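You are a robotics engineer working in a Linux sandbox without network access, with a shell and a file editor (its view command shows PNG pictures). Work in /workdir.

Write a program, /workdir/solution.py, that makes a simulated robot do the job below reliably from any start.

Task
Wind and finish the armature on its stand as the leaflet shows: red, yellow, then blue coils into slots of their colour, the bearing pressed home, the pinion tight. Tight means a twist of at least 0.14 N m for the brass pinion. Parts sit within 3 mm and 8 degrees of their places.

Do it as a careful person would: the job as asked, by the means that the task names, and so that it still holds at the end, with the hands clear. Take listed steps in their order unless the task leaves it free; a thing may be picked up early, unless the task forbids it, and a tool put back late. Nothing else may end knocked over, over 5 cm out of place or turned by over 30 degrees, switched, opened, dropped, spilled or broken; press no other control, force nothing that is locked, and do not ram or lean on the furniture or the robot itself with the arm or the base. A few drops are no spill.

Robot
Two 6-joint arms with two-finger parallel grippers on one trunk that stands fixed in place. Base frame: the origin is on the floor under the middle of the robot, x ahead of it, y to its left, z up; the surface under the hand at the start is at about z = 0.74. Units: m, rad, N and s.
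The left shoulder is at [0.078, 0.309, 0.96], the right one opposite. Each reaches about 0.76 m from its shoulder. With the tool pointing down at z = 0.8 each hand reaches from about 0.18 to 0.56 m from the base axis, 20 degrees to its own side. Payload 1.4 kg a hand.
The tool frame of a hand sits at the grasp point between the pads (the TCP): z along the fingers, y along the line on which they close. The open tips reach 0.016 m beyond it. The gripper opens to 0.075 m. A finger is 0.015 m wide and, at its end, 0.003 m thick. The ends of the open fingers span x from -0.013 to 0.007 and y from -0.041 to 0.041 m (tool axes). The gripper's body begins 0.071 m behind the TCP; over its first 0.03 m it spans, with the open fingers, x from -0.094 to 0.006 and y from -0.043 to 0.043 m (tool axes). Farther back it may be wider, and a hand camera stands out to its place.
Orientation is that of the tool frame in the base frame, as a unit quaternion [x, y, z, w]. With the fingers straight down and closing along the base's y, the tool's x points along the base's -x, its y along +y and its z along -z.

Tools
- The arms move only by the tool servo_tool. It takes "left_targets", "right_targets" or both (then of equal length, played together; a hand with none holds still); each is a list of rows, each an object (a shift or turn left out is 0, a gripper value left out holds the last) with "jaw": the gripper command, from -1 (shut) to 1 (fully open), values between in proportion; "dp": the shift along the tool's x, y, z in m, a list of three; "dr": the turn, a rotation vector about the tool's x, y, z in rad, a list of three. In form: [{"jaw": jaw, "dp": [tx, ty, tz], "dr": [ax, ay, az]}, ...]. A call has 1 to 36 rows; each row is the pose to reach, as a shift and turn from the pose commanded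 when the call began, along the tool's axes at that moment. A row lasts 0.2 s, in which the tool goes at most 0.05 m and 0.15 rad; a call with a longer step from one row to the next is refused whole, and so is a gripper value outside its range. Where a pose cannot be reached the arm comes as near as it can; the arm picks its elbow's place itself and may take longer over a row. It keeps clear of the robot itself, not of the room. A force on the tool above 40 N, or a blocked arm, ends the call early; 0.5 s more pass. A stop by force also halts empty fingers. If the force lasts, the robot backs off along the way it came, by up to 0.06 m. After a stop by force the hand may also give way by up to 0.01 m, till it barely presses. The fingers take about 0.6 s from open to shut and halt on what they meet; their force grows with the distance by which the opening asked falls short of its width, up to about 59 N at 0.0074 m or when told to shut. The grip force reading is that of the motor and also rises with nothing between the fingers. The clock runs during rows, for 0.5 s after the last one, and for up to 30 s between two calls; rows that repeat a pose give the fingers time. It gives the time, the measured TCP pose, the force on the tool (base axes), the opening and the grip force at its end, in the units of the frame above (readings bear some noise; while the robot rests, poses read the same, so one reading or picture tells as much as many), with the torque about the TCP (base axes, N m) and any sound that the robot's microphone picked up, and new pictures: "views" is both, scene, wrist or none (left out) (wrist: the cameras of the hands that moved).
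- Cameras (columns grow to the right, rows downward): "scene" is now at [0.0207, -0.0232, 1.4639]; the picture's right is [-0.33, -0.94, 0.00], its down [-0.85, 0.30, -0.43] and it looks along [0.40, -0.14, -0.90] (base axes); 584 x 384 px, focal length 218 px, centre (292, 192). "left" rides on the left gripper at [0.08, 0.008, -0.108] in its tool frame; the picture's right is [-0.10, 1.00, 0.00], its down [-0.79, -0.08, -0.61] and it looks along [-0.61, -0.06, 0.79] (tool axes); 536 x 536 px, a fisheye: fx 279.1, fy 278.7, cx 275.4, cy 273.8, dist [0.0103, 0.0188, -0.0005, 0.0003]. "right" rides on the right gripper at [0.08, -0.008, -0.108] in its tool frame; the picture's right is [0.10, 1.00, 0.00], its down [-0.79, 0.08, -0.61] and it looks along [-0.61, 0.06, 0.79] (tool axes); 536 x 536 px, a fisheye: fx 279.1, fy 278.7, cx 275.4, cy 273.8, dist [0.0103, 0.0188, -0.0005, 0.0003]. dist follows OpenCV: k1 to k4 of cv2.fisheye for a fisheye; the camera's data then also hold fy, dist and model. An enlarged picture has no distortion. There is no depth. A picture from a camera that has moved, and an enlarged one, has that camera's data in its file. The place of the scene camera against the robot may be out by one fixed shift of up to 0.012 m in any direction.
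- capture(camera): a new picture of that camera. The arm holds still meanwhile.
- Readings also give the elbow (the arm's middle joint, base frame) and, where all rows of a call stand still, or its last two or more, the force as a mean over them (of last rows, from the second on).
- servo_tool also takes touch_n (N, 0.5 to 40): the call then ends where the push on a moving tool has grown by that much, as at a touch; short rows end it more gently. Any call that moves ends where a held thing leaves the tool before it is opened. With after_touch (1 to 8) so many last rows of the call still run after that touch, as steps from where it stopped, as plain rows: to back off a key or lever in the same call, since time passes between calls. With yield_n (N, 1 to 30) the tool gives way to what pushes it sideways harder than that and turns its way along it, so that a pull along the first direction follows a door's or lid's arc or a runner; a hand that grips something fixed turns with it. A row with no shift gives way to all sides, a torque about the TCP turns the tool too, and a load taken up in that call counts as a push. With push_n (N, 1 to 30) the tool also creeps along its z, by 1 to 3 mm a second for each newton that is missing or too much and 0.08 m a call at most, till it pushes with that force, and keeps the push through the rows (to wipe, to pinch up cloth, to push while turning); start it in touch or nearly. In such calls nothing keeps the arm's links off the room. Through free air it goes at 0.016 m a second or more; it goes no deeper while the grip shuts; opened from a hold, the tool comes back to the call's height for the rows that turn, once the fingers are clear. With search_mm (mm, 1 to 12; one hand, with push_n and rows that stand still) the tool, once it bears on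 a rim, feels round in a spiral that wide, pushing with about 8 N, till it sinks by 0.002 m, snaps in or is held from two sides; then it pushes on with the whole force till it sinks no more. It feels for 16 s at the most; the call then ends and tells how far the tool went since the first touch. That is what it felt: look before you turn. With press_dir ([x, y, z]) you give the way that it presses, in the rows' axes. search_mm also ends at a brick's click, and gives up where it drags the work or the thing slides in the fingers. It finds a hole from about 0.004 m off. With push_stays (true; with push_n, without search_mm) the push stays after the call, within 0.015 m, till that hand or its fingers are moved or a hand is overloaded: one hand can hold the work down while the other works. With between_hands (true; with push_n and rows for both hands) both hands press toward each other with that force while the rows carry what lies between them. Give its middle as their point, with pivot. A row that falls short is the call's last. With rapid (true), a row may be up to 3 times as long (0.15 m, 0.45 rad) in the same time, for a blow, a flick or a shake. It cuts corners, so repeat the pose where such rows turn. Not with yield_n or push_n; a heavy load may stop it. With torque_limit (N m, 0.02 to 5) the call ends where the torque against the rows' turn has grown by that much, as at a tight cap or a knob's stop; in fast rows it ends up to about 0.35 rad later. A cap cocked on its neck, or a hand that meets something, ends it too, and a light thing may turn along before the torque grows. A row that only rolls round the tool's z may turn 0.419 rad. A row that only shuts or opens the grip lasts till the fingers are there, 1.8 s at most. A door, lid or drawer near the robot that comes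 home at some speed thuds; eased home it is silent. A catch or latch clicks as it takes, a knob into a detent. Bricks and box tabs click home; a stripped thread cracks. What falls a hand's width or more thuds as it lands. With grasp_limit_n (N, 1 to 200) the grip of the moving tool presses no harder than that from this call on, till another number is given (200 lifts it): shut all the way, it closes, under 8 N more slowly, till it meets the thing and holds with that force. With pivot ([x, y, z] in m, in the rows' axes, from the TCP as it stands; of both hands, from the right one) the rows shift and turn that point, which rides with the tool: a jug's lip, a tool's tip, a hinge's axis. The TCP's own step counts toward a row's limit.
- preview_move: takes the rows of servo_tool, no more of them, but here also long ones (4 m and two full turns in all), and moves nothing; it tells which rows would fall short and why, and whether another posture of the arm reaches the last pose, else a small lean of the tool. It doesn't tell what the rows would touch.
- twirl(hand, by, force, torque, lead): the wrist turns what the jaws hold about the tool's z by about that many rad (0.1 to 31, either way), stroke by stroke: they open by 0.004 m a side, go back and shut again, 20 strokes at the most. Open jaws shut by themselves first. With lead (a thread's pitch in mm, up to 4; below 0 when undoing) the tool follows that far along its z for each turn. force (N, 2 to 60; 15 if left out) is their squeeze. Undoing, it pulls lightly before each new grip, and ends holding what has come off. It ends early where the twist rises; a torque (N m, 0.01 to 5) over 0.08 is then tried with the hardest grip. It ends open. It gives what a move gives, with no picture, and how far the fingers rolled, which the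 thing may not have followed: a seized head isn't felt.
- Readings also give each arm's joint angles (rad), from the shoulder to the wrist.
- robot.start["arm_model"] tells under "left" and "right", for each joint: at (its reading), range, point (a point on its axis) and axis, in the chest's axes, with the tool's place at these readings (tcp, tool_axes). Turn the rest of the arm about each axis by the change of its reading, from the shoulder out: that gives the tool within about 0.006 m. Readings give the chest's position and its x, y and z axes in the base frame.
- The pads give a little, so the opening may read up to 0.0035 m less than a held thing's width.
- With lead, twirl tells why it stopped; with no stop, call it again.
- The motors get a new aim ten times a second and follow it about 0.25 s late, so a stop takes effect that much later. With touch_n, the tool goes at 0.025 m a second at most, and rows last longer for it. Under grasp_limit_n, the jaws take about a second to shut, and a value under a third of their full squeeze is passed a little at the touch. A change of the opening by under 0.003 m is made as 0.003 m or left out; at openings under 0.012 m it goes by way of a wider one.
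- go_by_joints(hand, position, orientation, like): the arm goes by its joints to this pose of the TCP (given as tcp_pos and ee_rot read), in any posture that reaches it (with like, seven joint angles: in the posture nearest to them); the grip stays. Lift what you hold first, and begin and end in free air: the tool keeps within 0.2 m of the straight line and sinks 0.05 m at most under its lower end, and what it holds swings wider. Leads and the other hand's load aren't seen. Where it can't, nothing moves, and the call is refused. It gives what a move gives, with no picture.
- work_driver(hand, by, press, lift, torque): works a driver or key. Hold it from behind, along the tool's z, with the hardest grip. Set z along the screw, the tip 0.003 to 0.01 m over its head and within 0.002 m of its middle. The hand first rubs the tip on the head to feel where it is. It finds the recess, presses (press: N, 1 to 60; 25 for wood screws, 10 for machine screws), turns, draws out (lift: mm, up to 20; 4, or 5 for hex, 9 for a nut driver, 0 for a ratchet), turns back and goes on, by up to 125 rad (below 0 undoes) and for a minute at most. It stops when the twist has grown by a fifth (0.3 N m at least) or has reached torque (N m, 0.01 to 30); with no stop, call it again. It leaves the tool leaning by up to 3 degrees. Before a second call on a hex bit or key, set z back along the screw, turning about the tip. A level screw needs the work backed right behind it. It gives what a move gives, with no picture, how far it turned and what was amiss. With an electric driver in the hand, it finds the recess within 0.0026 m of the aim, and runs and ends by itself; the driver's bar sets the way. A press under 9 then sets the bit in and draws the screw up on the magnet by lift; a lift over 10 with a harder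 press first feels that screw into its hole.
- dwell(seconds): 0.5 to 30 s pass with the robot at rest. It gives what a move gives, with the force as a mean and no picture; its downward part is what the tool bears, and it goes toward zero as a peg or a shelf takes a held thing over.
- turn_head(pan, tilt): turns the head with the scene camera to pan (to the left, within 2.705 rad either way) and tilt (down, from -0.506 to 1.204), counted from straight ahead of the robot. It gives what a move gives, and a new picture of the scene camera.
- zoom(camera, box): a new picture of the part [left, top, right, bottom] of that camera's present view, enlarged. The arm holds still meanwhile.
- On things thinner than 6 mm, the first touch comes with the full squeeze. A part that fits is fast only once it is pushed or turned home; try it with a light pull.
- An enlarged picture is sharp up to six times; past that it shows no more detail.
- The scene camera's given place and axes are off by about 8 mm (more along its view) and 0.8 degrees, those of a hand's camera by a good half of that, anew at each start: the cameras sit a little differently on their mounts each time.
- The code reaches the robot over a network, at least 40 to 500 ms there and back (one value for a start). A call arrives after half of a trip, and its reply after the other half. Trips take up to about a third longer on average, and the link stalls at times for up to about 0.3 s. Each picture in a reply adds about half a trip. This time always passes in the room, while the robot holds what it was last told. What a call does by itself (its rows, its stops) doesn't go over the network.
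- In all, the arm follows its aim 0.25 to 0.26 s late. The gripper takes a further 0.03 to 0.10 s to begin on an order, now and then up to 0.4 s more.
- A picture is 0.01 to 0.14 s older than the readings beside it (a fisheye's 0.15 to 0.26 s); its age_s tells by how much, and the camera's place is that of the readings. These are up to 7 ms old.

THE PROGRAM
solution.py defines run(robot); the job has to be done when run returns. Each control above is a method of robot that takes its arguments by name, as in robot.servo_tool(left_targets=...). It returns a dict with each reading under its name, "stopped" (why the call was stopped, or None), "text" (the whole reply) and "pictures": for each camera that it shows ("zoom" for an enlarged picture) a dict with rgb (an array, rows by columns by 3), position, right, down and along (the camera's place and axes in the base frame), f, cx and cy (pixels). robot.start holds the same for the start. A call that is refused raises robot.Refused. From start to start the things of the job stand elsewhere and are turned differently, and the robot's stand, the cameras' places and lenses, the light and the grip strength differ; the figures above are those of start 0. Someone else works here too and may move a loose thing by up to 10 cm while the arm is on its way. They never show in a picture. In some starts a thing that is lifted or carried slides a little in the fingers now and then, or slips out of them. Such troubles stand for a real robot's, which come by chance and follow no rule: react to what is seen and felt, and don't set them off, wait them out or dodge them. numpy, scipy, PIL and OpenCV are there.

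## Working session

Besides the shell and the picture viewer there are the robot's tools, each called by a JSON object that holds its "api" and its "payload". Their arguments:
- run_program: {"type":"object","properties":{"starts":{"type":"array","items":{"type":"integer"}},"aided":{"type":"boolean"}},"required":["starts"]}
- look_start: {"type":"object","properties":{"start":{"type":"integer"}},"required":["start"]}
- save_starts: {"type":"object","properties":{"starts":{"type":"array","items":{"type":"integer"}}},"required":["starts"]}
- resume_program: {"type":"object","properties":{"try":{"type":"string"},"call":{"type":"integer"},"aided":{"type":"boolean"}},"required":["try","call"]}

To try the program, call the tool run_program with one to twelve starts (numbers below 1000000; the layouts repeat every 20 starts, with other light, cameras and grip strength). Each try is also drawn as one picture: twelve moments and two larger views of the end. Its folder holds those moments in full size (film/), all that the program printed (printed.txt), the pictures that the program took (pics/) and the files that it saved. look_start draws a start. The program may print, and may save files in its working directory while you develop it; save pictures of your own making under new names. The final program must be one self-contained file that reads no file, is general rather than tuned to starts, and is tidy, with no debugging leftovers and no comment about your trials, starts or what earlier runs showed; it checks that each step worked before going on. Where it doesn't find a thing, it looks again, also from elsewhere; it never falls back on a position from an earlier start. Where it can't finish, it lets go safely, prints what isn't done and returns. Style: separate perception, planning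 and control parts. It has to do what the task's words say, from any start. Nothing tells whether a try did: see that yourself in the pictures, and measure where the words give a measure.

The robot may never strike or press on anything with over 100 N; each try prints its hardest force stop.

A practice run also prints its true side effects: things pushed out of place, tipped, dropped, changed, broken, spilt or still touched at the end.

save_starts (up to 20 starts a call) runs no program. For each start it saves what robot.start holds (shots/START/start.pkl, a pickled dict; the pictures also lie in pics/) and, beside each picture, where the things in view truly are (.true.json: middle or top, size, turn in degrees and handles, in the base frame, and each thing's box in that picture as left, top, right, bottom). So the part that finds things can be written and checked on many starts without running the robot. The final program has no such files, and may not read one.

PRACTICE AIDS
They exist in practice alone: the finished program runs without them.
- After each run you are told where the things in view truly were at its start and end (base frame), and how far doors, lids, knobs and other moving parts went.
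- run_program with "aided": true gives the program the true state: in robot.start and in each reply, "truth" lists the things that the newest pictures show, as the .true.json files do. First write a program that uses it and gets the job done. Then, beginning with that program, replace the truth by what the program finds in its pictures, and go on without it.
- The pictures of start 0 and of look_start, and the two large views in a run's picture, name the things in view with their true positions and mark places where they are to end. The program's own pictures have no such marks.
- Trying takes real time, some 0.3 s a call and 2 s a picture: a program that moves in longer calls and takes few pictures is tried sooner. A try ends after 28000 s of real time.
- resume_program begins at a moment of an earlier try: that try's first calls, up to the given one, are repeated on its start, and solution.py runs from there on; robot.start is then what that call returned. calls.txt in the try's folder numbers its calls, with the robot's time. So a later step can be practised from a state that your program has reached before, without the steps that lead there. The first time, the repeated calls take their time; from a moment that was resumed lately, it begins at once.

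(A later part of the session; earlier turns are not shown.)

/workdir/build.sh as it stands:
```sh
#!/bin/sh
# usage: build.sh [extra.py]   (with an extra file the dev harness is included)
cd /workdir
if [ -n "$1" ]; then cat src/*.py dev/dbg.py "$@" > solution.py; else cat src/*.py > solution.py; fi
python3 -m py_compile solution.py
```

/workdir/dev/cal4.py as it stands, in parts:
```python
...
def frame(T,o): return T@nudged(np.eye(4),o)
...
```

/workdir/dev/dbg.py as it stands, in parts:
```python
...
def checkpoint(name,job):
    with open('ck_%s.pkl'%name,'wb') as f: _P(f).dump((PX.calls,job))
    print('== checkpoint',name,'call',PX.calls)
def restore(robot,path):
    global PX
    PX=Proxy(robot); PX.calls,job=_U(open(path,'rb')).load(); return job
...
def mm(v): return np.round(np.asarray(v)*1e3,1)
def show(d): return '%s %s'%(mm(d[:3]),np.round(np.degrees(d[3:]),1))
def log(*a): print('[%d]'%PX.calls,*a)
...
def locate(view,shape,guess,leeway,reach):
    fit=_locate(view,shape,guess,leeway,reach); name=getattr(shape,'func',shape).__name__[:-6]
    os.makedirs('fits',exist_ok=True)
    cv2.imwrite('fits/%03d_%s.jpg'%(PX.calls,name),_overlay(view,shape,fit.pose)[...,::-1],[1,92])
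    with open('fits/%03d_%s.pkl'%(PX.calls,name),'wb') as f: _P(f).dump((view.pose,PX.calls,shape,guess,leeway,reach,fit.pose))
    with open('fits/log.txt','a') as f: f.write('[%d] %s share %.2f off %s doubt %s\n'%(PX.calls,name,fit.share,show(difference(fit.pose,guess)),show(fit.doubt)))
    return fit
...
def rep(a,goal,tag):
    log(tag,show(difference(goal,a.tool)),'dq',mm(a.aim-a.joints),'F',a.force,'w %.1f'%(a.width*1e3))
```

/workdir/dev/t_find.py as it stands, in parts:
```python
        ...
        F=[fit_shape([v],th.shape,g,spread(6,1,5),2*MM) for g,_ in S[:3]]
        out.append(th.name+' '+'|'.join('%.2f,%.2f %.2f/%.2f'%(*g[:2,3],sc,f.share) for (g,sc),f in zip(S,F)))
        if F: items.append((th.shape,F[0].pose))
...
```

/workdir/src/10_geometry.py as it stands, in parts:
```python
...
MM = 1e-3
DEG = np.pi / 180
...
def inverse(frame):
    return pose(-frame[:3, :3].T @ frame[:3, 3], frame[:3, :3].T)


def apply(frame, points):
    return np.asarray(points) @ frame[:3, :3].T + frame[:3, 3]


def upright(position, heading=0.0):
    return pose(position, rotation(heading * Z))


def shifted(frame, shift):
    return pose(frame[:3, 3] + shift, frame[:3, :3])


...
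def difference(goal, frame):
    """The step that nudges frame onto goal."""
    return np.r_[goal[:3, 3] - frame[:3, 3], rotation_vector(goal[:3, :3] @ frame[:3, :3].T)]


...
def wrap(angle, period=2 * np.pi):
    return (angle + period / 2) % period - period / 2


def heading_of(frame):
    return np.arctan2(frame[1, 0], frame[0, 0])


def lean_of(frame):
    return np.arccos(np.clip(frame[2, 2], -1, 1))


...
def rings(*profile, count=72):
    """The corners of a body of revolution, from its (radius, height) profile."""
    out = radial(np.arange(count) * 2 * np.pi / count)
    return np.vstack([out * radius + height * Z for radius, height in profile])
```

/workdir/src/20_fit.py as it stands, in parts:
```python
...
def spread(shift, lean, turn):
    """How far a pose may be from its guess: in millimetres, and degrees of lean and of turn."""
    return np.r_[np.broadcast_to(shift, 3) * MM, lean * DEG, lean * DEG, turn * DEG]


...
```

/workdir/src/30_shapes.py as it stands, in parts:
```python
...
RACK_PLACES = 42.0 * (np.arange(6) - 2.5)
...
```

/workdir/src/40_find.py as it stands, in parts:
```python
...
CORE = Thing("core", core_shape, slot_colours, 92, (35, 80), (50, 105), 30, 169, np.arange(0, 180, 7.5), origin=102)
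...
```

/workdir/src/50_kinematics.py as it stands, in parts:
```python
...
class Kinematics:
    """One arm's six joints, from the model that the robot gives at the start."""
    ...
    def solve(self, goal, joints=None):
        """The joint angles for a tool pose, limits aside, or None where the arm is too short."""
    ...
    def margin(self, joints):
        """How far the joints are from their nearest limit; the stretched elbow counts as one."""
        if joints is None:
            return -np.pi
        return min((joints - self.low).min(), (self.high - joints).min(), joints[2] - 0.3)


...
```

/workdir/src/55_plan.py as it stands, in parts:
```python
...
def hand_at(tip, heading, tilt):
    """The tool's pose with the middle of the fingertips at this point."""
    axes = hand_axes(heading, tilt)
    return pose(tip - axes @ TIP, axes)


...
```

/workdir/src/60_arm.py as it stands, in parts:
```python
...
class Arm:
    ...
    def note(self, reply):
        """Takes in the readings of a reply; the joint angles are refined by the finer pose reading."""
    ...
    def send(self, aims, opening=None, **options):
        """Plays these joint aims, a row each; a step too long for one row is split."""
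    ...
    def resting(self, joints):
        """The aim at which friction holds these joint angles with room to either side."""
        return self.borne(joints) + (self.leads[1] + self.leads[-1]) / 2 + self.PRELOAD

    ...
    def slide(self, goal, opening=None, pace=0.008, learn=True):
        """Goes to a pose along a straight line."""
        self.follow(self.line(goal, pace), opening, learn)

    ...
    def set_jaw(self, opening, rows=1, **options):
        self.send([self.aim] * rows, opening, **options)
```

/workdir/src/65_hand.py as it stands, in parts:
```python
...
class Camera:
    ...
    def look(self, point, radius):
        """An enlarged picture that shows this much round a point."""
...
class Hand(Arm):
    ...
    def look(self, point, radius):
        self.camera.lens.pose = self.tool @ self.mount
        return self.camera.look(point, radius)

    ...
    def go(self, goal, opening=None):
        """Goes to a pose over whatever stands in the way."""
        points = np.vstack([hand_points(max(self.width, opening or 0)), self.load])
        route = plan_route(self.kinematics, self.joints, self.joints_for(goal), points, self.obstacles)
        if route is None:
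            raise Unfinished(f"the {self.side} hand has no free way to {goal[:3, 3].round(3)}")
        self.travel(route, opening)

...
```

```bash
cd /workdir && cat src/50_kinematics.py src/55_plan.py src/60_arm.py
```

```text
# ======================================================================================
# Planning: the arm's kinematics
# ======================================================================================

JOINTS = [0, 1, 3, 4, 5, 6]


class Kinematics:
    """One arm's six joints, from the model that the robot gives at the start."""

    def __init__(self, start, side):
        model, chest = start["arm_model"][side], np.array(start["chest position"])
        self.home = np.array(model["at"])[JOINTS]
        self.low, self.high = np.array(model["range"])[JOINTS].T
        self.points = np.array(model["point"])[JOINTS] + chest
        self.axes = unit(np.array(model["axis"])[JOINTS])
        self.crosses = [np.cross(np.eye(3), axis) for axis in self.axes]
        self.tool = pose(model["tcp"] + chest, Rotation.from_matrix(np.transpose(model["tool_axes"])).as_matrix())

    def corrected(self, errors):
        """The same arm with errors in its six joint readings and in the place of its base."""
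        other = copy.copy(self)
        other.home, other.points, other.tool = self.home - errors[:6], self.points + errors[6:], shifted(self.tool, errors[6:])
        return other

    def chain(self, joints):
        """The tool's pose and its Jacobian."""
        link, axes, points = np.eye(4), [], []
        for axis, cross, point, angle in zip(self.axes, self.crosses, self.points, joints - self.home):
            axes.append(link[:3, :3] @ axis)
            points.append(apply(link, point))
            turn = np.eye(3) + np.sin(angle) * cross + (1 - np.cos(angle)) * cross @ cross
            link = link @ pose(point - turn @ point, turn)
        tool = link @ self.tool
        return tool, np.vstack([np.cross(axes, tool[:3, 3] - np.array(points)).T, np.transpose(axes)])

    def forward(self, joints):
        return self.chain(joints)[0]

    def bearing(self, point):
        """The direction in which the arm reaches out to this point."""
        way = point - self.points[0]
        return np.arctan2(way[1], way[0])

    def solve(self, goal, joints=None):
        """The joint angles for a tool pose, limits aside, or None where the arm is too short."""
        if joints is None:
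            bearing = self.bearing(goal[:3, 3])
            turn = wrap(np.arctan2(-goal[0, 1], goal[1, 1]) - bearing)
            joints = np.array([self.axes[0, 2] * bearing, 0.6, 1.3, 1.0, np.pi / 2, np.sign(self.axes[5, 2]) * turn])
        for _ in range(30):
            tool, jacobian = self.chain(joints)
            error = difference(goal, tool)
            if np.abs(error).max() < 1e-6:
                return joints
            step = np.linalg.solve(jacobian.T @ jacobian + 1e-6 * np.eye(6), jacobian.T @ error)
            joints = joints + step * min(1.0, 0.5 / np.abs(step).max())
        return None

    def margin(self, joints):
        """How far the joints are from their nearest limit; the stretched elbow counts as one."""
        if joints is None:
            return -np.pi
        return min((joints - self.low).min(), (self.high - joints).min(), joints[2] - 0.3)


def hand_axes(heading, tilt):
    """Fingers down, the camera looking along heading, the tips swung ahead by tilt."""
    return rotation(heading * Z) @ rotation(-tilt * Y) @ np.diag([-1.0, 1.0, -1.0])


# ======================================================================================
# Planning: grasps and routes that keep clear of the things on the bench
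# ======================================================================================

TIP = np.array([1.5, 0, 16]) * MM


def spanned(corners, count):
    """Points along the sides of a closed polygon."""
    corners = np.asarray(corners, float)
    return np.vstack([np.linspace(a, b, count, endpoint=False) for a, b in zip(corners, np.roll(corners, -1, 0))])


def hand_points(opening):
    """Points on the fingers, the gripper's body, the wrist and the camera, in the tool's frame."""
    half = opening / MM / 2
    fingers = [spanned([(6, side * y, z), (6, side * (y + thick), z), (back, side * (y + thick), z), (back, side * y, z)], 3)
               for side in (-1, 1) for y, thick, back, z in
               ((half, 3, -5, 16), (half, 5, -15, 5), (half, 8, -28, -10), (half, 14, -42, -27), (half, 22, -62, -45), (half, 30, -94, -62))]
    body = [spanned(rectangle(50, 50, z) - 44 * X, 6) for z in (-71, -105)]
    wrist = rings((36, -135), (36, -170), (42, -210), count=10) - 44.5 * X
    camera = [rectangle(16, 22, z) + 86 * X for z in (-98, -128)] + [np.linspace((80, 0, -125), (0, 0, -150), 5)]
    return np.vstack(fingers + body + [wrist] + camera) * MM


class Obstacles:
    """Named groups of upright blocks, each a level line with a radius and the height of its top."""

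    def __init__(self):
        self.groups = {}

    def post(self, name, middle, *profile):
        self.groups[name] = [np.r_[middle[:2], middle[:2], radius * MM, BENCH + top * MM] for radius, top in profile]

    def walls(self, name, frame, *blocks):
        self.groups[name] = [np.r_[apply(frame, np.r_[a, 0] * MM)[:2], apply(frame, np.r_[b, 0] * MM)[:2], radius * MM, BENCH + top * MM]
                             for a, b, radius, top in blocks]

    def clearance(self, points, but=()):
        blocks = np.array([block for name, group in self.groups.items() if name not in but for block in group])
        way, offset = blocks[:, 2:4] - blocks[:, :2], points[:, None, :2] - blocks[:, :2]
        share = np.clip((offset * way).sum(-1) / ((way ** 2).sum(-1) + 1e-12), 0, 1)
        beside = np.linalg.norm(offset - share[..., None] * way, axis=-1) - blocks[:, 4]
        above = points[:, 2:] - blocks[:, 5]
        return float(np.where((beside > 0) & (above > 0), np.hypot(beside, above), np.maximum(beside, above)).min())


def hand_at(tip, heading, tilt):
    """The tool's pose with the middle of the fingertips at this point."""
    axes = hand_axes(heading, tilt)
    return pose(tip - axes @ TIP, axes)


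def within_reach(kinematics, goal):
    """The joints for this pose or, out of reach, for the pose leant outward by as little as will do."""
    across = np.cross(radial(kinematics.bearing(goal[:3, 3])), Z)
    for lean in np.arange(0, 31, 3) * DEG:
        joints = kinematics.solve(nudged(goal, np.r_[ORIGIN, lean * across]))
        if kinematics.margin(joints) > 2 * DEG:
            return joints
    return None


def plan_route(kinematics, joints, goal, points, obstacles):
    """Joint waypoints to a goal that keep these points of the hand and its load clear, over the lowest way."""
    def room(first, second):
        count = int(np.abs(second - first).max() / 0.04) + 2
        return min(obstacles.clearance(apply(kinematics.forward(first + share * (second - first)), points))
                   for share in np.linspace(0, 1, count))

    start, end = kinematics.forward(joints), kinematics.forward(goal)
    wanted = [min(0.02, room(ends, ends) - 0.003) for ends in (joints, goal)]
    if room(joints, goal) > 0.02:
        return [goal]
    for height in np.arange(min(start[2, 3], end[2, 3]), 1.08, 0.015):
        up, down = (within_reach(kinematics, shifted(frame, max(height - frame[2, 3], 0) * Z)) for frame in (start, end))
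        if up is None or down is None:
            continue
        if room(up, down) > min(0.02, room(up, up) - 0.002, room(down, down) - 0.002) > 0.008 \
                and room(joints, up) > wanted[0] and room(down, goal) > wanted[1]:
            return [up, down, goal]
    return None


# ======================================================================================
# Control: one arm with soft, sticky joints
# ======================================================================================

class Unfinished(Exception):
    """A step that could not be done."""


def eased(rows):
    """The parts of a way that are done after each row, where it takes so many rows at full pace."""
    count = max(1, int(np.ceil(1.3 * rows)))
    even = np.arange(1, count + 1) / count
    return even - 0.3 * np.sin(2 * np.pi * even) / (2 * np.pi)


class Arm:
    """Moves one arm by its joints, leading each by as much as its friction holds it back."""

    OPEN = 75 * MM
    STEP, TURN, ROWS = 0.045, 0.135, 36
    SAG = np.array([0, -5.5, -5, 0, 0, 0]) * 1e-3
    FRICTION = np.array([9, 33, 20, 24, 20, 17]) * 1e-3
    PRELOAD = np.array([4, 0, 0, 0, 7, 7]) * 1e-3
    STIFFNESS = np.array([80.0, 80, 80, 10, 10, 10])
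    READING_ERRORS = np.array([15, 15, 15, 60, 60, 60, 12, 12, 8]) * 1e-3
    SIGHTING_ERRORS = spread(3, 0.4, 0.7)

    def __init__(self, robot, side):
        self.robot, self.side = robot, side
        self.as_read = self.kinematics = Kinematics(robot.start, side)
        self.errors, self.doubt = np.zeros(9), np.diag(self.READING_ERRORS ** 2)
        self.aim, self.weight = self.as_read.home.copy(), 0.0
        self.leads = {sign: self.SAG + sign * self.FRICTION for sign in (-1, 1)}
        self.note(robot.start)

    def note(self, reply):
        """Takes in the readings of a reply; the joint angles are refined by the finer pose reading."""
        read = lambda name: np.array(reply[f"{self.side}_{name}"], float)
        coarse = read("joint angles")[JOINTS]
        tool, jacobian = self.as_read.chain(coarse)
        miss = difference(pose(read("tcp_pos"), Rotation.from_quat(read("ee_rot")).as_matrix()), tool)
        weights = np.repeat([3.0, 0.5], 3)
        self.joints = coarse + np.linalg.lstsq(np.vstack([jacobian * weights[:, None], np.eye(6)]),
                                               np.r_[miss * weights, np.zeros(6)], rcond=None)[0]
        self.tool = self.kinematics.forward(self.joints)
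        self.force, self.width, self.reply = read("force"), float(read("width")), reply

    def calibrate(self, seen, known):
        """Learns the errors of the readings from a landmark; returns where it is seen with them removed."""
        in_hand = inverse(self.tool) @ seen
        slope = np.hstack([self.kinematics.chain(self.joints)[1], np.eye(6, 3)])
        gain = self.doubt @ slope.T @ np.linalg.inv(slope @ self.doubt @ slope.T + np.diag(self.SIGHTING_ERRORS ** 2))
        self.errors = self.errors + gain @ difference(known @ inverse(in_hand), self.tool)
        self.doubt = self.doubt - gain @ slope @ self.doubt
        self.kinematics = self.as_read.corrected(self.errors)
        self.tool = self.kinematics.forward(self.joints)
        return self.tool @ in_hand

    def send(self, aims, opening=None, **options):
        """Plays these joint aims, a row each; a step too long for one row is split."""
        aims = np.clip(aims, self.kinematics.low + 0.004, self.kinematics.high - 0.004)
        rows, last = [], self.aim
        for aim in aims:
            step = difference(self.as_read.forward(aim), self.as_read.forward(last))
            count = int(max(norm(step[:3]) / self.STEP, norm(step[3:]) / self.TURN)) + 1
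            rows += [last + (aim - last) * (k + 1) / count for k in range(count)]
            last = aim
        jaw = {} if opening is None else {"jaw": float(np.clip(2 * opening / self.OPEN - 1, -1, 1))}
        for first in range(0, len(rows), self.ROWS):
            part = rows[first:first + self.ROWS]
            back = inverse(self.as_read.forward(self.aim))
            steps = [back @ self.as_read.forward(aim) for aim in part]
            targets = [{"dp": step[:3, 3].tolist(), "dr": rotation_vector(step[:3, :3]).tolist(), **jaw} for step in steps]
            self.note(self.robot.servo_tool(**{f"{self.side}_targets": targets}, **options))
            self.aim = part[-1]
            if self.reply["stopped"]:
                return False
        return True

    def resting(self, joints):
        """The aim at which friction holds these joint angles with room to either side."""
        return self.borne(joints) + (self.leads[1] + self.leads[-1]) / 2 + self.PRELOAD

    def borne(self, joints):
        return joints + self.weight * self.kinematics.chain(joints)[1][2] / self.STIFFNESS

    def led(self, path):
        """The aims that draw the joints along this path, which begins where they are."""
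        aims, lead = [], self.resting(path[0]) - self.borne(path[0])
        for before, after in zip(path, path[1:]):
            moving = (np.abs(after - before) > 2e-4) & (np.abs(path - path[0]).max(0) > 1.5e-3)
            turned = np.where(moving, np.where(after > before, self.leads[1], self.leads[-1]), lead)
            if not aims:
                aims.append(self.borne(before) + lead + 0.85 * (turned - lead))
            lead = turned
            aims.append(self.borne(after) + lead)
        return aims

    def follow(self, path, opening=None, learn=True):
        """Runs along a joint path and comes to rest at its end."""
        path = np.array([self.joints, *path])
        aims = self.led(path)
        if not self.send(aims + [aims[-1], self.resting(path[-1])], opening):
            raise Unfinished(f"the {self.side} arm was stopped: {self.reply['stopped']}")
        if learn:
            way, miss = path[-1] - path[-2], np.clip(path[-1] - self.joints, -0.01, 0.01)
            for sign in (-1, 1):
                self.leads[sign] += 0.4 * miss * ((sign * way > 2e-4) & (sign * (path[-1] - path[0]) > 0.012))

    def joints_for(self, goal):
        joints = self.kinematics.solve(goal)
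        if self.kinematics.margin(joints) < 0:
            raise Unfinished(f"the {self.side} arm cannot reach {goal[:3, 3].round(3)}")
        return joints

    def travel(self, route, opening=None, pace=0.035):
        """Goes through free air by way of these joint angles."""
        path, last = [], self.joints
        for joints in route:
            step = difference(self.kinematics.forward(joints), self.kinematics.forward(last))
            length = max(norm(step[:3]), norm(step[3:]) / 3, np.abs(joints - last).max() / 3)
            if length > 1e-3 or joints is route[-1]:
                path += list(last + eased(length / pace)[:, None] * (joints - last))
                last = joints
        self.follow(path, opening)

    def line(self, goal, pace):
        step, joints, path = difference(goal, self.tool), self.joints, []
        for share in eased(max(norm(step[:3]), norm(step[3:]) / 3) / pace):
            joints = self.kinematics.solve(nudged(self.tool, share * step), joints)
            if self.kinematics.margin(joints) < 0:
                raise Unfinished(f"the {self.side} arm cannot reach {goal[:3, 3].round(3)}")
            path.append(joints)
        return path

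    def slide(self, goal, opening=None, pace=0.008, learn=True):
        """Goes to a pose along a straight line."""
        self.follow(self.line(goal, pace), opening, learn)

    def trim(self, point, shift, turn=0.0):
        """Shifts a point of the tool sideways, and turns it about the upright, by the wrist's joints alone."""
        jacobian = self.kinematics.chain(self.joints)[1][:, 3:]
        slope = np.vstack([(jacobian[:3] + np.cross(jacobian[3:].T, point - self.tool[:3, 3]).T)[:2], jacobian[5]])
        step = np.zeros(6)
        if turn:
            step[3:] = np.linalg.solve(slope, np.r_[shift[:2], turn])
        else:
            step[3:5] = np.linalg.solve(slope[:2, :2], shift[:2])
        self.follow([self.joints + step], learn=False)

    def set_jaw(self, opening, rows=1, **options):
        self.send([self.aim] * rows, opening, **options)
```

```bash
cd /workdir && cat src/65_hand.py src/70_bench.py dev/dbg.py dev/e8.py dev/e9.py dev/dv.py
```

```text
# ======================================================================================
# Control: cameras, and an arm that sees what it does
# ======================================================================================

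class Camera:
    def __init__(self, robot, name, picture):
        self.robot, self.name = robot, name
        self.lens, self.white = View(picture), bench_white(picture)

    def look(self, point, radius):
        """An enlarged picture that shows this much round a point."""
        half = radius * self.lens.pixels_per_metre(point) * self.lens.size / self.lens.size.min()
        half = np.clip(half, self.lens.size / 12, 0.45 * self.lens.size)
        middle = np.clip(self.lens.project(point), half, self.lens.size - half)
        box = np.rint(np.r_[middle - half, middle + half]).astype(int).tolist()
        view = View(self.robot.zoom(camera=self.name, box=box)["pictures"]["zoom"], self.white)
        view.pose = self.lens.pose
        return view


def locate(view, shape, guess, leeway, reach):
    """Finds a shape within reach of where it is guessed to be."""
    start, _ = slide_onto(view, shape, guess, reach)
    return fit_shape([view], shape, guess, leeway, min(reach / 2, 3 * MM), start)


class Hand(Arm):
    """An arm with its camera, which keeps clear of the obstacles."""

    def __init__(self, robot, side, obstacles):
        super().__init__(robot, side)
        self.camera = Camera(robot, side, robot.start["pictures"][side])
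        self.mount = inverse(self.tool) @ self.camera.lens.pose
        self.obstacles, self.load = obstacles, np.zeros((0, 3))

    def look(self, point, radius):
        self.camera.lens.pose = self.tool @ self.mount
        return self.camera.look(point, radius)

    def find_fingers(self):
        """Learns how the camera truly sits from where it sees the fingers."""
        view, shape = self.look(self.tool[:3, 3], 0.058), partial(fingers_shape, self.width)
        sight = unit(self.tool[:3, 3] - view.eye)
        starts = [slide_onto(view, shape, shifted(self.tool, depth * sight), 0.016)[0] for depth in (-0.008, 0, 0.008)]
        fit = max((fit_shape([view], shape, self.tool, spread(8, 0.6, 0.6), 4 * MM, start) for start in starts), key=lambda fit: fit.share)
        if fit.share > 0.6:
            self.mount = inverse(fit.pose) @ view.pose
        return fit.share > 0.6

    def go(self, goal, opening=None):
        """Goes to a pose over whatever stands in the way."""
        points = np.vstack([hand_points(max(self.width, opening or 0)), self.load])
        route = plan_route(self.kinematics, self.joints, self.joints_for(goal), points, self.obstacles)
        if route is None:
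            raise Unfinished(f"the {self.side} hand has no free way to {goal[:3, 3].round(3)}")
        self.travel(route, opening)

    def park(self):
        out = 1 if self.side == "left" else -1
        self.go(pose((0.22, out * 0.5, 1.0), hand_axes(out * 45 * DEG, 10 * DEG)), self.OPEN)


# ======================================================================================
# The job: where things are, and looking for them
# ======================================================================================

class Bench:
    """What is known of the things on the bench, from the head's camera."""

    TILES = [(0.47, -0.3), (0.47, -0.02), (0.47, 0.2), (0.33, -0.45), (0.6, -0.45), (0.3, -0.15), (0.6, -0.15), (0.35, 0.3)]

    def __init__(self, robot):
        self.robot, self.obstacles = robot, Obstacles()
        self.places, self.leaflet, self.camera = {}, None, None

    def turn_head(self, pan=-0.2, tilt=0.8):
        self.camera = Camera(self.robot, "scene", self.robot.turn_head(pan=pan, tilt=tilt)["pictures"]["scene"])

    def note_leaflet(self):
        self.leaflet = find_leaflet(self.camera.look(np.array([0.55, -0.08, BENCH]), 0.36))
        if self.leaflet is not None:
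            left, right = self.leaflet
            frame = upright(right, np.arctan2(*(left - right)[1::-1]))
            self.obstacles.walls("leaflet", frame, *[((0, -20 - 0.25 * top), (norm(left - right) / MM, -20 - 0.25 * top), 30, top)
                                                     for top in (40, 90, 150, 210, 280)])

    def could_stand(self, thing, eye, point):
        taken = [name for name in ("stand", "rack", "holder") if name in self.obstacles.groups and name != thing.name]
        free = all(self.obstacles.clearance(point[None], set(self.obstacles.groups) - {name}) > 0 for name in taken)
        foot = np.r_[point[:2], BENCH]
        return 0.18 < point[0] < 0.78 and abs(point[1]) < 0.7 and free and before_leaflet(self.leaflet, eye, foot)

    def survey(self, things):
        """Looks over the bench for these things; returns those that it has not found."""
        missing = list(things)
        for x, y in self.TILES:
            if not missing:
                break
            view = self.camera.look(np.array([x, y, BENCH]), 0.17)
            for thing in list(missing):
                for guess, score in thing.sightings(view, partial(self.could_stand, thing, view.eye))[:2]:
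                    if score > 0.45 and self.confirm(thing, guess):
                        missing.remove(thing)
                        break
        return missing

    def confirm(self, thing, guess):
        view = self.camera.look(guess[:3, 3], thing.radius * 1.6 + 0.01)
        start, score = thing.best_heading(view, guess, 4 * MM) if not thing.squared else slide_onto(view, thing.shape, guess, 0.012)
        fit = fit_shape([view], thing.shape, start, spread(8, 0.7, 4), 3 * MM)
        if score < 0.5 and fit.share < 0.5:
            return False
        self.note(thing, upright(on_bench(view, fit.pose, thing.origin)[:3, 3], heading_of(fit.pose)))
        return True

    def note(self, thing, frame):
        self.places[thing.name] = frame
        if thing is STAND:
            self.obstacles.walls("stand", frame, *[((x, -45), (x, 45), 18, 14) for x in (-33, 0, 33)], ((0, 0), (0, 0), 21, 43))
        elif thing is RACK:
            self.obstacles.walls("rack", frame, *[((x, -110), (x, 110), 19, RACK_TOP) for x in (-18, 18)])
        elif thing is CORE:
            self.obstacles.post("core", frame[:3, 3], (30, 102), (7, 131), (5.5, 169))
            if "holder" not in self.obstacles.groups:
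                self.obstacles.post("holder", frame[:3, 3], (26, 28))
        else:
            self.obstacles.post(thing.name, frame[:3, 3], (thing.radius / MM, thing.height / MM))


# ---- development harness (not part of the final program)
import pickle,io,os,time,traceback
np.set_printoptions(precision=2,suppress=True,linewidth=200)
class Proxy:
    def __init__(s,robot,calls=0): s.robot=robot; s.calls=calls; s.start=robot.start; s.Refused=robot.Refused; s.truth={}
    def __getattr__(s,name):
        f=getattr(s.robot,name)
        def call(**k):
            s.calls+=1; r=f(**k)
            for t in (r.get('truth') or []): s.truth.setdefault(t['name'],[]); 
            if r.get('truth'): s.last_truth=r['truth']
            if r.get('stopped'): print('   [%d] STOPPED %s'%(s.calls,r['stopped']))
            if 'sound' in r: print('   [%d] sound %s'%(s.calls,r['sound']))
            return r
        return call
PX=None
class _P(pickle.Pickler):
    def persistent_id(s,o):
        if isinstance(o,Proxy): return 'PX'
        if isinstance(o,Thing) or (callable(o) and getattr(o,'__name__',None) in globals() and globals()[o.__name__] is o and getattr(o,'__module__',None)==__name__):
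            return next((k for k,v in globals().items() if v is o),None)
class _U(pickle.Unpickler):
    def persistent_load(s,k): return globals()[k]
def checkpoint(name,job):
    with open('ck_%s.pkl'%name,'wb') as f: _P(f).dump((PX.calls,job))
    print('== checkpoint',name,'call',PX.calls)
def restore(robot,path):
    global PX
    PX=Proxy(robot); PX.calls,job=_U(open(path,'rb')).load(); return job
def begin(robot):
    global PX
    PX=Proxy(robot); return PX
def mm(v): return np.round(np.asarray(v)*1e3,1)
def show(d): return '%s %s'%(mm(d[:3]),np.round(np.degrees(d[3:]),1))
def log(*a): print('[%d]'%PX.calls,*a)
def _overlay(view,shape,frame):
    im=np.clip(view.rgb*(150/max(60,np.median(view.rgb))),0,255).astype(np.uint8)
    p=Probes(view,shape,frame); p.scan(5); m=p.misses(frame) if len(p.points) else []
    for uv,x in zip(p.pixels,m):
        cv2.circle(im,tuple(np.rint(uv*8).astype(int)),9,(0,255,0) if abs(x)<1.2 else (255,160,0) if abs(x)<6 else (255,0,255),-1,cv2.LINE_AA,3)
    return im
_locate=locate
def locate(view,shape,guess,leeway,reach):
    fit=_locate(view,shape,guess,leeway,reach); name=getattr(shape,'func',shape).__name__[:-6]
    os.makedirs('fits',exist_ok=True)
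    cv2.imwrite('fits/%03d_%s.jpg'%(PX.calls,name),_overlay(view,shape,fit.pose)[...,::-1],[1,92])
    with open('fits/%03d_%s.pkl'%(PX.calls,name),'wb') as f: _P(f).dump((view.pose,PX.calls,shape,guess,leeway,reach,fit.pose))
    with open('fits/log.txt','a') as f: f.write('[%d] %s share %.2f off %s doubt %s\n'%(PX.calls,name,fit.share,show(difference(fit.pose,guess)),show(fit.doubt)))
    return fit
class J: pass
def rep(a,goal,tag):
    log(tag,show(difference(goal,a.tool)),'dq',mm(a.aim-a.joints),'F',a.force,'w %.1f'%(a.width*1e3))
class J: pass
def run(robot):
    robot=begin(robot); j=J(); b=j.bench=Bench(robot); b.obstacles.post('x',np.array([0.5,-0.2]),(200,175))
    R=j.right=Hand(robot,'right',b.obstacles); L=j.left=Hand(robot,'left',b.obstacles)
    R.park(); del b.obstacles.groups['x']; b.turn_head(); b.note_leaflet(); log(b.survey((STAND,RACK,CORE))); log(b.survey(RINGS))
    for k,v in b.places.items(): log(k,mm(v[:3,3]),heading_of(v)/DEG)
    for h,lm in ((L,(STAND,RACK)),(R,(STAND,CORE))):
        for i,th in enumerate(lm):
            known=b.places[th.name]; bearing=h.kinematics.bearing(known[:3,3])
            goal=h.kinematics.forward(within_reach(h.kinematics,hand_at(np.r_[known[:2,3],0.84 if th is not CORE else 0.90]-0.05*radial(bearing),bearing,20*DEG)))
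            h.go(goal)
            if i==0: log('fingers',h.find_fingers())
            view=h.look(known[:3,3],th.radius+(0.05 if i==0 else 0.03)+(0.06 if th is RACK else 0))
            fit=locate(view,th.shape,known,spread(25,6,6),0.04 if i==0 else 0.015)
            fit=fit_shape([view],th.shape,known,spread(25,6,6),8*MM,fit.pose); fit=locate(view,th.shape,fit.pose,spread(25,6,6),0.004)
            seen=h.calibrate(fit.pose,known); log(h.side,th.name,'%.2f'%fit.share,show(difference(fit.pose,known)),'->',show(difference(seen,known)),mm(h.errors))
        if h is L: h.park()
    checkpoint('cal',j)
def rep(a,goal,tag):
    log(tag,show(difference(goal,a.tool)),'dq',mm(a.aim-a.joints),'F',a.force,'w %.1f'%(a.width*1e3))
def run(robot):
    j=restore(robot,'/workdir/runs/011_start0/ck_cal.pkl'); R=j.right; b=j.bench
    core=b.places['core']; grasp=hand_at(np.array([0,0,-0.013]),40*DEG,15*DEG)
    R.go(shifted(core@grasp,0.045*Z),75*MM)
    for dz in (0.02,0,0):
        core=locate(R.look(core[:3,3]-0.01*Z,0.042),core_shape,core,spread(8,1.5,2),0.008).pose
        g=shifted(core@grasp,dz*Z); rep(R,g,'before'); R.slide(g); rep(R,g,'after')
    R.set_jaw(0,3,grasp_limit_n=40); rep(R,g,'shut'); log(R.reply['right_finger_force'])
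    for dz in (0.01,0.02,0.04,0.05):
        g=shifted(core@grasp,dz*Z); R.slide(g,learn=False); rep(R,g,'lift')
        c=locate(R.look(R.tool[:3,3],0.042),core_shape,R.tool@inverse(grasp),spread(8,2,2),0.008).pose
        log('in hand',show(difference(c,R.tool@inverse(grasp))),'core vs start',show(difference(c,core)))
    r=PX.dwell(seconds=1); log(r['right_force'],r['right_torque'])
    j.grasp=inverse(c)@R.tool
    checkpoint('lifted',j)
# dev helpers: loads src modules into one namespace
import glob,pickle,json,os,sys
for _f in sorted(glob.glob('/workdir/src/*.py')): exec(compile(open(_f).read(),_f,'exec'))
np.set_printoptions(precision=3,suppress=True,linewidth=200)
def loadpic(path):
    if path.endswith('.pkl'): return pickle.load(open(path,'rb'))
    d=json.load(open(path[:-4]+'.json')); d={k:(np.array(v) if isinstance(v,list) else v) for k,v in d.items()}
    d['rgb']=cv2.imread(path)[...,::-1].copy(); return d
def overlay(view,items,scale=2,gain=1.3,crop=None):
    im=np.clip(view.rgb*gain,0,255).astype(np.uint8)
    im=cv2.resize(im,None,fx=scale,fy=scale,interpolation=cv2.INTER_CUBIC)
    allp=[]
    for shape,frame in items:
        p=Probes(view,shape,frame); p.scan(5); m=p.misses(frame) if len(p.points) else []
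        for uv,mm in zip(p.pixels,m):
            c=(0,255,0) if abs(mm)<1.2 else (255,160,0) if abs(mm)<6 else (255,0,255)
            cv2.circle(im,tuple(np.rint(((uv+0.5)*scale-0.5)*8).astype(int)),int(8*1.2),c,-1,cv2.LINE_AA,3)
        allp.append(p.pixels)
    if crop and sum(map(len,allp)):
        a=np.vstack(allp)*scale; lo=np.maximum(a.min(0)-crop,0).astype(int); hi=(a.max(0)+crop).astype(int)
        im=im[lo[1]:hi[1],lo[0]:hi[0]]
    return im
def sheet(ims,out='/workdir/view/a.png',cols=3,size=None,labels=None):
    if size: ims=[cv2.resize(i,None,fx=size/max(i.shape[:2]),fy=size/max(i.shape[:2]),interpolation=cv2.INTER_AREA) for i in ims]
    h=max(i.shape[0] for i in ims); w=max(i.shape[1] for i in ims); rows=(len(ims)+cols-1)//cols
    M=np.zeros((h*rows,w*cols,3),np.uint8)
    for k,i in enumerate(ims):
        M[k//cols*h:k//cols*h+i.shape[0],k%cols*w:k%cols*w+i.shape[1]]=i
        if labels: cv2.putText(M,str(labels[k]),(k%cols*w+3,k//cols*h+14),0,0.45,(255,255,0),1,cv2.LINE_AA)
    cv2.imwrite(out,M[...,::-1])
```

```bash
cd /workdir && ls runs runs/013_start0 runs/013_start0/fits && cat runs/013_start0/printed.txt && cat runs/013_start0/calls.txt | cut -c1-150 && cat runs/011_start0/printed.txt
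```

```text
runs:
002_start1
003_start0
004_start0
005_start0
006_start0
006_start5
007_start0
007_start5
008_start0
009_start0
010_start13
010_start18
010_start19
010_start2
010_start5
010_start7
011_start0
012_start0
013_start0

runs/013_start0:
calls.txt
ck_lifted.pkl
film
film.png
fits
pics
printed.txt
solution.py

runs/013_start0/fits:
027_core.jpg
027_core.pkl
029_core.jpg
029_core.pkl
031_core.jpg
031_core.pkl
035_core.jpg
035_core.pkl
037_core.jpg
037_core.pkl
039_core.jpg
039_core.pkl
041_core.jpg
041_core.pkl
log.txt
[27] before [  2.   -1.5 -27.7] [-0.1  0.4  0.6] dq [ 0.6  1.8 -7.3  1.4  3.1 -2.9] F [-0.4 -0.5  0. ] w 75.0
[28] after [ 0.  -0.4 -1.6] [ 0.   0.3 -0.2] dq [ 2.1  2.9 -9.2  2.6  5.7  6.4] F [-5.9  0.7 -1.7] w 75.0
[29] before [  0.2  -0.7 -21.5] [ 0.   0.3 -0.3] dq [ 2.1  2.9 -9.2  2.6  5.7  6.4] F [-5.9  0.7 -1.7] w 75.0
[30] after [-0.  -0.9 -0.9] [ 0.   0.  -0.2] dq [ 1.1 -1.1 -3.5 -1.9  5.6  5.7] F [-2.5  0.1 -0.4] w 75.0
[31] before [ 0.  -0.3 -1. ] [ 0.   0.  -0.1] dq [ 1.1 -1.1 -3.5 -1.9  5.6  5.7] F [-2.5  0.1 -0.4] w 75.0
[32] after [-1.6 -1.1 -1.3] [ 0.   0.4 -0.1] dq [ 0.9 -0.9 -1.8  2.5  5.1  4.8] F [-5.9  0.7 -1.5] w 75.0
[33] shut [-0.9 -1.4 -1.3] [-0.   0.2 -0.1] dq [ 0.6 -0.9 -1.6 -0.4  6.5  4.8] F [-5.6  0.   0.1] w 60.0
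[33] 35.6
[34] lift [-0.4 -0.7  6.7] [-0.  0. -0.] dq [  2.1  -8.5 -20.2  22.4   6.5   4.6] F [-3.3 -0.5 -4.1] w 60.0
[35] in hand [-0.5 -1.  -1.2] [0.1 0.5 0. ] core vs start [-0.1 -0.4  2.1] [0.1 0.5 0.1]
[36] lift [-0.9 -0.6  9. ] [-0.  -0.2 -0. ] dq [  2.2 -15.6 -16.8  22.8   6.5   4.7] F [ 1.4  0.3 -5.3] w 60.0
[37] in hand [-0.5 -1.  -1.2] [0.2 0.4 0. ] core vs start [ 0.4 -0.4  9.8] [0.2 0.5 0. ]
[38] lift [ 7.5 -0.4 15. ] [ 0.2 -2.5 -0.1] dq [  1.1 -24.3 -24.3  -2.1   6.1   4.7] F [-0.3 -0.5 -5.2] w 60.0
[39] in hand [-0.6 -1.  -1.2] [ 0.3  0.3 -0. ] core vs start [-8.2 -0.6 23.8] [0.1 2.8 0.1]
[40] lift [ 5.6 -0.3 13.5] [ 0.2 -2.3 -0.1] dq [  1.9 -26.2 -15.1  -5.3   6.4   4.7] F [ 0.2 -0.7 -6.2] w 60.0
[41] in hand [-0.5 -1.  -1.2] [ 0.3  0.3 -0.1] core vs start [-6.3 -0.7 35.2] [ 0.1  2.6 -0. ]
[42] [-0.4, -0.3, -5.4] [0.04, 0.03, 0.03]
== checkpoint lifted call 42
1 4.8 s servo_tool
2 6.5 s turn_head
3 7.1 s zoom
4 7.8 s zoom
5 8.6 s zoom
6 9.9 s zoom
7 10.8 s zoom
8 11.6 s zoom
9 12.4 s zoom
10 13.1 s zoom
11 13.8 s zoom
12 14.5 s zoom
13 15.2 s zoom
14 15.9 s zoom
15 21.9 s servo_tool
16 22.4 s zoom
17 23.1 s zoom
18 26.8 s servo_tool
19 27.2 s zoom
20 32.6 s servo_tool
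21 37.6 s servo_tool
22 38.1 s zoom
23 38.9 s zoom
24 42.2 s servo_tool
25 42.7 s zoom
26 46.9 s servo_tool
27 47.4 s zoom
28 50.4 s servo_tool
29 50.9 s zoom
30 53.8 s servo_tool
31 54.4 s zoom
32 56.5 s servo_tool
33 58.9 s servo_tool
34 60.9 s servo_tool
35 61.3 s zoom
36 64.0 s servo_tool
37 64.5 s zoom
38 67.3 s servo_tool
39 67.8 s zoom
40 70.8 s servo_tool
41 71.2 s zoom
42 73.5 s dwell
[8] []
[14] []
[14] stand [ 452.8 -103.6  740. ] 179.478757888174
[14] core [ 524.  -263.7  842. ] 19.402423642272918
[14] rack [494.2 135.6 740. ] 179.5286145913924
[14] band [ 581.4 -381.4  740. ] 0.549025749089845
[14] collar [ 537.4 -131.8  740. ] 0.028304639462960877
[14] fan [ 359.5 -256.4  740. ] -0.0003175936273320046
[14] bearing [ 398.1 -441.1  740. ] -0.018205430845805365
[14] pinion [ 388.1 -354.1  740. ] 21.938966457882668
[16] fingers True
[17] left stand 0.85 [11.8 11.   4.3] [ 4.1 -1.8 -1.2] -> [ 0.1 -0.2  0.9] [ 0.1  0.1 -0.1] [ -2.2   2.2   2.1 -32.9 -60.6  41.2  -5.7   8.   -4. ]
[19] left rack 0.72 [ 0.1  1.9 -6.4] [ 0.2  0.5 -0.5] -> [ 0.1  1.2 -3.4] [ 0.1  0.3 -0.3] [ -3.7   2.6   1.6 -37.4 -59.6  44.3  -7.8   7.1  -1.4]
[22] fingers True
[23] right stand 0.79 [0.3 4.8 2.9] [ 1.2  0.8 -2.2] -> [0.1 0.1 0.3] [-0.   0.  -0.1] [  1.7   1.3   1.7  -4.8  10.5 -41.2  -2.2  -2.   -1.9]
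[25] right core 0.99 [ 5.  -0.5 -3.2] [-0.3  0.3  0. ] -> [ 2.1 -0.5 -1.5] [-0.2  0.1  0. ] [ -3.2  -3.6  -0.5   0.1   7.4 -44.7  -5.1  -0.5  -2.7]
== checkpoint cal call 25
```

View /workdir/start0/pics/000_scene.png

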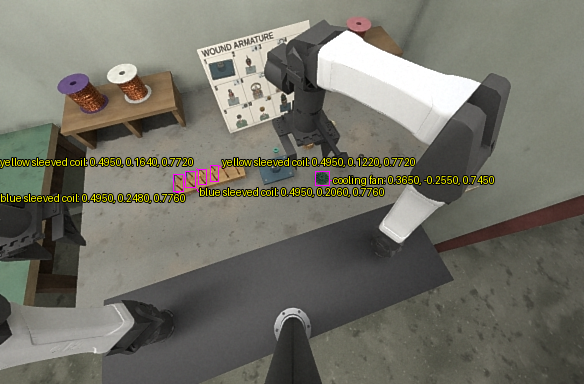

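```bash
cd /workdir && cat >> dev/dbg.py <<'EOF'
EOF
cat > dev/e10.py <<'EOF'
def run(robot):
    j=restore(robot,'/workdir/runs/013_start0/ck_lifted.pkl'); R=j.right; b=j.bench
    R.weight=5.4; grasp=j.grasp; del b.obstacles.groups['core']
    stand=b.places['stand']; stand=upright(stand[:3,3],wrap(heading_of(stand),np.pi))
    R.load=apply(inverse(grasp),rings((30,0),(30,-26),(7,-60),(7,-94),count=12)*MM)
    g=shifted(R.tool,0.02*Z); R.slide(g,learn=False); rep(R,g,'up')
    seat=lambda s: shifted(s,0.102*Z)
    g=shifted(seat(stand)@grasp,0.055*Z); R.go(g); rep(R,g,'over')
    for dz in (0.045,0.04,0.04):
        v=R.look(stand[:3,3]+0.03*Z,0.1)
        f=locate(v,stand_shape,stand,spread(8,1.5,2),0.012); stand=f.pose
        c=locate(R.look(R.tool[:3,3],0.042),core_shape,R.tool@inverse(grasp),spread(3,2,2),0.004)
        grasp=inverse(c.pose)@R.tool
        log('%.2f %.2f'%(f.share,c.share),'stand',mm(stand[:3,3]),'lean %.1f'%(lean_of(stand)/DEG),'core-seat',show(difference(c.pose,seat(stand))))
        g=shifted(seat(stand)@grasp,dz*Z); R.slide(g,learn=False); rep(R,g,'hover')
    checkpoint('hover',j)
    for dz in (0.02,0.008,-0.002):
        g=shifted(seat(stand)@grasp,dz*Z); R.slide(g,learn=False); rep(R,g,'down')
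    R.weight=0; R.send([R.resting(R.joints)]*2); rep(R,g,'unload')
    R.set_jaw(75*MM,3); rep(R,g,'open')
    c=locate(R.look(R.tool[:3,3],0.042),core_shape,R.tool@inverse(grasp),spread(5,2,2),0.006)
    log('%.2f'%c.share,'core-seat',show(difference(c.pose,seat(stand))))
    R.load=np.zeros((0,3)); b.note(CORE,upright(seat(b.places['stand'])[:3,3],heading_of(stand)))
    g=shifted(R.tool,0.03*Z); R.slide(g)
    checkpoint('seated',j)
EOF
./build.sh dev/e10.py
```

```text
(no output)
```

{"api": "resume_program", "payload": {"try": "013_start0", "call": 42}}

```text
start 0: the program ran to its end; ended at 103 s after 18 calls; force stops 0; side effects: none; picture: runs/014_start0/film.png
truly, at the start (base frame, m): unwound core middle [0.53, -0.26, 0.828], turned -70.0 degrees; red sleeved coil middle [0.495, 0.038, 0.768], turned 0.0 degrees; red sleeved coil middle [0.495, 0.08, 0.768], turned 0.0 degrees; yellow sleeved coil middle [0.495, 0.122, 0.772], turned 0.0 degrees; yellow sleeved coil middle [0.495, 0.164, 0.772], turned 0.0 degrees; blue sleeved coil middle [0.495, 0.206, 0.776], turned 0.0 degrees; blue sleeved coil middle [0.495, 0.248, 0.776], turned 0.0 degrees; binding band middle [0.587, -0.376, 0.746], turned -82.0 degrees; shaft collar middle [0.541, -0.127, 0.744], turned -74.0 degrees; cooling fan middle [0.365, -0.255, 0.745], turned -73.0 degrees; ball bearing middle [0.405, -0.44, 0.744], turned -118.0 degrees; brass pinion middle [0.394, -0.352, 0.749], turned -117.0 degrees
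truly, at the end (base frame, m): unwound core middle [0.455, -0.1, 0.832], turned -90.0 degrees; red sleeved coil middle [0.495, 0.038, 0.768], turned 0.0 degrees; red sleeved coil middle [0.495, 0.08, 0.768], turned 0.0 degrees; yellow sleeved coil middle [0.495, 0.122, 0.772], turned 0.0 degrees; yellow sleeved coil middle [0.495, 0.164, 0.772], turned 0.0 degrees; blue sleeved coil middle [0.495, 0.206, 0.776], turned 0.0 degrees; blue sleeved coil middle [0.495, 0.248, 0.776], turned 0.0 degrees; binding band middle [0.587, -0.376, 0.746], turned -82.0 degrees; shaft collar middle [0.541, -0.127, 0.744], turned -74.0 degrees; cooling fan middle [0.365, -0.255, 0.745], turned -73.0 degrees; leaflet middle [0.801, -0.17, 0.873], turned -84.0 degrees
[43] up [ 0.5 -0.4 -0. ] [ 0.  -0.2 -0.1] dq [  2.2 -34.1 -18.1  -5.4   6.    5.7] F [-2.8 -0.4 -7.5] w 60.0
[44] over [ 1.3 -0.3  6.2] [ 0.3 -0.9 -0.5] dq [  2.2 -45.8 -22.1 -12.4  10.4  11.7] F [ 1.1  1.2 -7.4] w 60.0
[46] 0.66 0.96 stand [ 452.7 -102.7  743.6] lean 1.0 core-seat [-1.2 -0.5 45.1] [-1.1  1.5  0.4]
[47] hover [ 0.3 -0.5  5.4] [ 0.4 -1.   0. ] dq [  1.9 -54.2  -8.1 -24.3   6.9   4.3] F [ 3.2  2.1 -5.9] w 60.0
[49] 0.67 0.96 stand [ 452.7 -103.1  743.5] lean 1.0 core-seat [-0.2  0.9 39.7] [-0.5  0.9 -0.1]
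[50] hover [1.6 0.3 6. ] [ 0.5 -0.8 -0.1] dq [  1.5 -47.3 -21.8 -16.4   5.6   7.3] F [ 2.2  2.1 -6.8] w 60.0
[52] 0.65 0.96 stand [ 453.  -103.   743.6] lean 1.0 core-seat [-2.  -0.4 33.9] [-0.6  0.9  0.1]
[53] hover [ 0.8 -0.9  5.9] [ 0.3 -0.6 -0.2] dq [  0.7 -46.8 -22.5 -10.8   7.1   6.7] F [ 4.4  1.9 -6. ] w 60.0
== checkpoint hover call 53
[54] down [ 0.8 -0.2 -0.2] [ 0.3 -0.3 -0.1] dq [  1.3 -36.8 -14.1 -24.9   5.2   6.9] F [ 1.7  1.2 -5.8] w 60.0
[55] down [ 0.4 -0.   0.7] [ 0.3 -0.5  0. ] dq [  2.2 -41.  -10.5 -26.5   5.3   5.8] F [ 1.2 -0.7 -5.1] w 60.0
[56] down [ 0.7 -0.4 -3.4] [ 0.3 -0.4 -0. ] dq [  1.1 -33.3  -6.1 -35.9   5.3   5.5] F [ 2.4  1.9 -2.4] w 60.0
[57] unload [ 1.1 -0.2 -2.9] [ 0.4 -0.5 -0.1] dq [ 2.6 -5.3 -4.5 -1.9  5.8  6.8] F [-3.2 -2.  -2.3] w 60.0
[58] open [ 0.9 -0.  -2.9] [ 0.4 -0.4 -0.1] dq [ 3.1 -5.3 -4.3 -1.8  5.7  7. ] F [-3.3 -2.1 -1.9] w 74.9
[59] 0.96 core-seat [-1.1  0.2  0.8] [-0.7  0.6 -0.1]
== checkpoint seated call 60
```

```bash
cd /workdir && cat > dev/enum2.py <<'EOF'
exec(open('/workdir/dev/dv.py').read())
import time
st=pickle.load(open('shots/0/start.pkl','rb'))
K={s:Kinematics(st,s) for s in ('left','right')}
tilts=np.arange(0,49,4)
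def row(k,frame,h,side,lifts):
    out=[]
    for t in tilts:
        g=frame@hand_at(np.array([0,0,(h-20)*MM]),(90+180*side)*DEG,t*DEG)
        m=9
        for l in lifts:
            q=k.solve(shifted(g,l*Z)); 
            mm_=k.margin(q)
            if mm_<m: m=mm_; w='-' if q is None else str(1+np.argmin(np.minimum(q-k.low,k.high-q)-np.array([0,0,0.27,0,0,0])))
        out.append('%3d/%s'%(m/DEG,w) if m>0 else '  .  ')
    return ' '.join(out)
print(' '*22,' '.join('%5d'%t for t in tilts))
t0=time.time()
for s in K:
    for p,y in enumerate(RACK_PLACES):
        for side in (0,1):
            r=row(K[s],upright((0.495,0.143+y*MM,0.746)),53,side,(0,0.04))
            if '/' in r: print('%-5s place %d head %4d'%(s,p,90-180*side),r)
    for hd in (-120,-60,0,60,120,180):
        f=upright((0.455,-0.1,0.842),(hd-90)*DEG)
        r=row(K[s],f,53,0,(-0.02,0.035))
        if '/' in r: print('%-5s stand   head %4d'%(s,hd),r)
print(time.time()-t0)
EOF
python3 dev/enum2.py
```

```text
                           0     4     8    12    16    20    24    28    32    36    40    44    48
left  place 0 head   90   1/6   0/6   .     .     .     .     .     .     .     .     .     .     .  
left  place 0 head  -90   .     .    13/4  19/4  25/4  29/4  33/4  37/4  41/4  45/4  49/4  47/5  43/5
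left  place 1 head   90   6/6   4/6   3/6   1/6   .     .     .     .     .     .     .     .     .  
left  place 1 head  -90  11/4  16/4  21/4  25/4  28/4  32/4  35/4  38/4  41/4  44/4  47/4  46/5  42/5
left  place 2 head   90  11/6   9/6   7/6   6/6   4/6   2/6   0/6   .     .     .     .     .     .  
left  place 2 head  -90  19/4  22/4  25/4  28/4  31/4  33/4  35/4  38/4  40/4  42/4  43/4  43/6  40/5
left  place 3 head   90  16/6  14/6  12/6  11/6   9/6   7/6   5/6   2/6   0/6   .     .     .     .  
left  place 3 head  -90  23/4  25/4  28/4  30/4  32/4  33/4  35/4  36/4  37/4  38/6  37/6  35/6  34/6
left  place 4 head   90  21/6  19/6  18/6  16/6  14/6  12/6  10/6   8/6   5/6   2/6   0/6   .     .  
left  place 4 head  -90  26/4  28/4  29/4  30/4  32/4  32/4  33/4  34/4  33/6  31/6  30/6  28/6  25/6
left  place 5 head   90  27/6  25/6  23/6  21/6  20/6  18/6  15/6  13/6  11/6   8/6   6/6   3/6   .  
left  place 5 head  -90  28/4  29/4  30/4  30/4  31/4  31/4  30/6  28/6  27/6  25/6  22/6  20/6  17/6
left  stand   head  -60   .     .     .     .     .     .     .    20/3  34/3  45/3  54/3  61/3  68/3
left  stand   head    0   .     .     .     .     .     .     .     .     5/3  23/3  33/3  41/3  48/3
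right place 0 head   90   .     .     .     .     .     .    18/3  28/3  36/3  42/3  47/3  50/5  47/5
right place 1 head   90   .     .     .     .     .     .     .     .    18/3  28/3  36/3  43/3  48/3
right place 2 head   90   .     .     .     .     .     .     .     .     .     .    18/3  29/3  37/3
right place 3 head   90   .     .     .     .     .     .     .     .     .     .     .     .    18/3
right stand   head  -60   9/4  10/4  10/4  10/4  10/4   9/4   9/4   8/4   7/4   6/4   5/4   3/4   1/4
right stand   head    0   .     7/4  15/4  21/4  28/4  34/4  40/4  46/4  52/4  58/3  61/3  56/3  52/3
right stand   head   60   .     7/4  14/4  21/4  27/4  32/4  38/4  44/4  49/4  55/4  61/3  59/3  55/3
right stand   head  120  10/4  10/4   9/4   8/4   7/4   6/4   5/4   3/4   1/4   .     .     .     .  
2.9609954357147217
```

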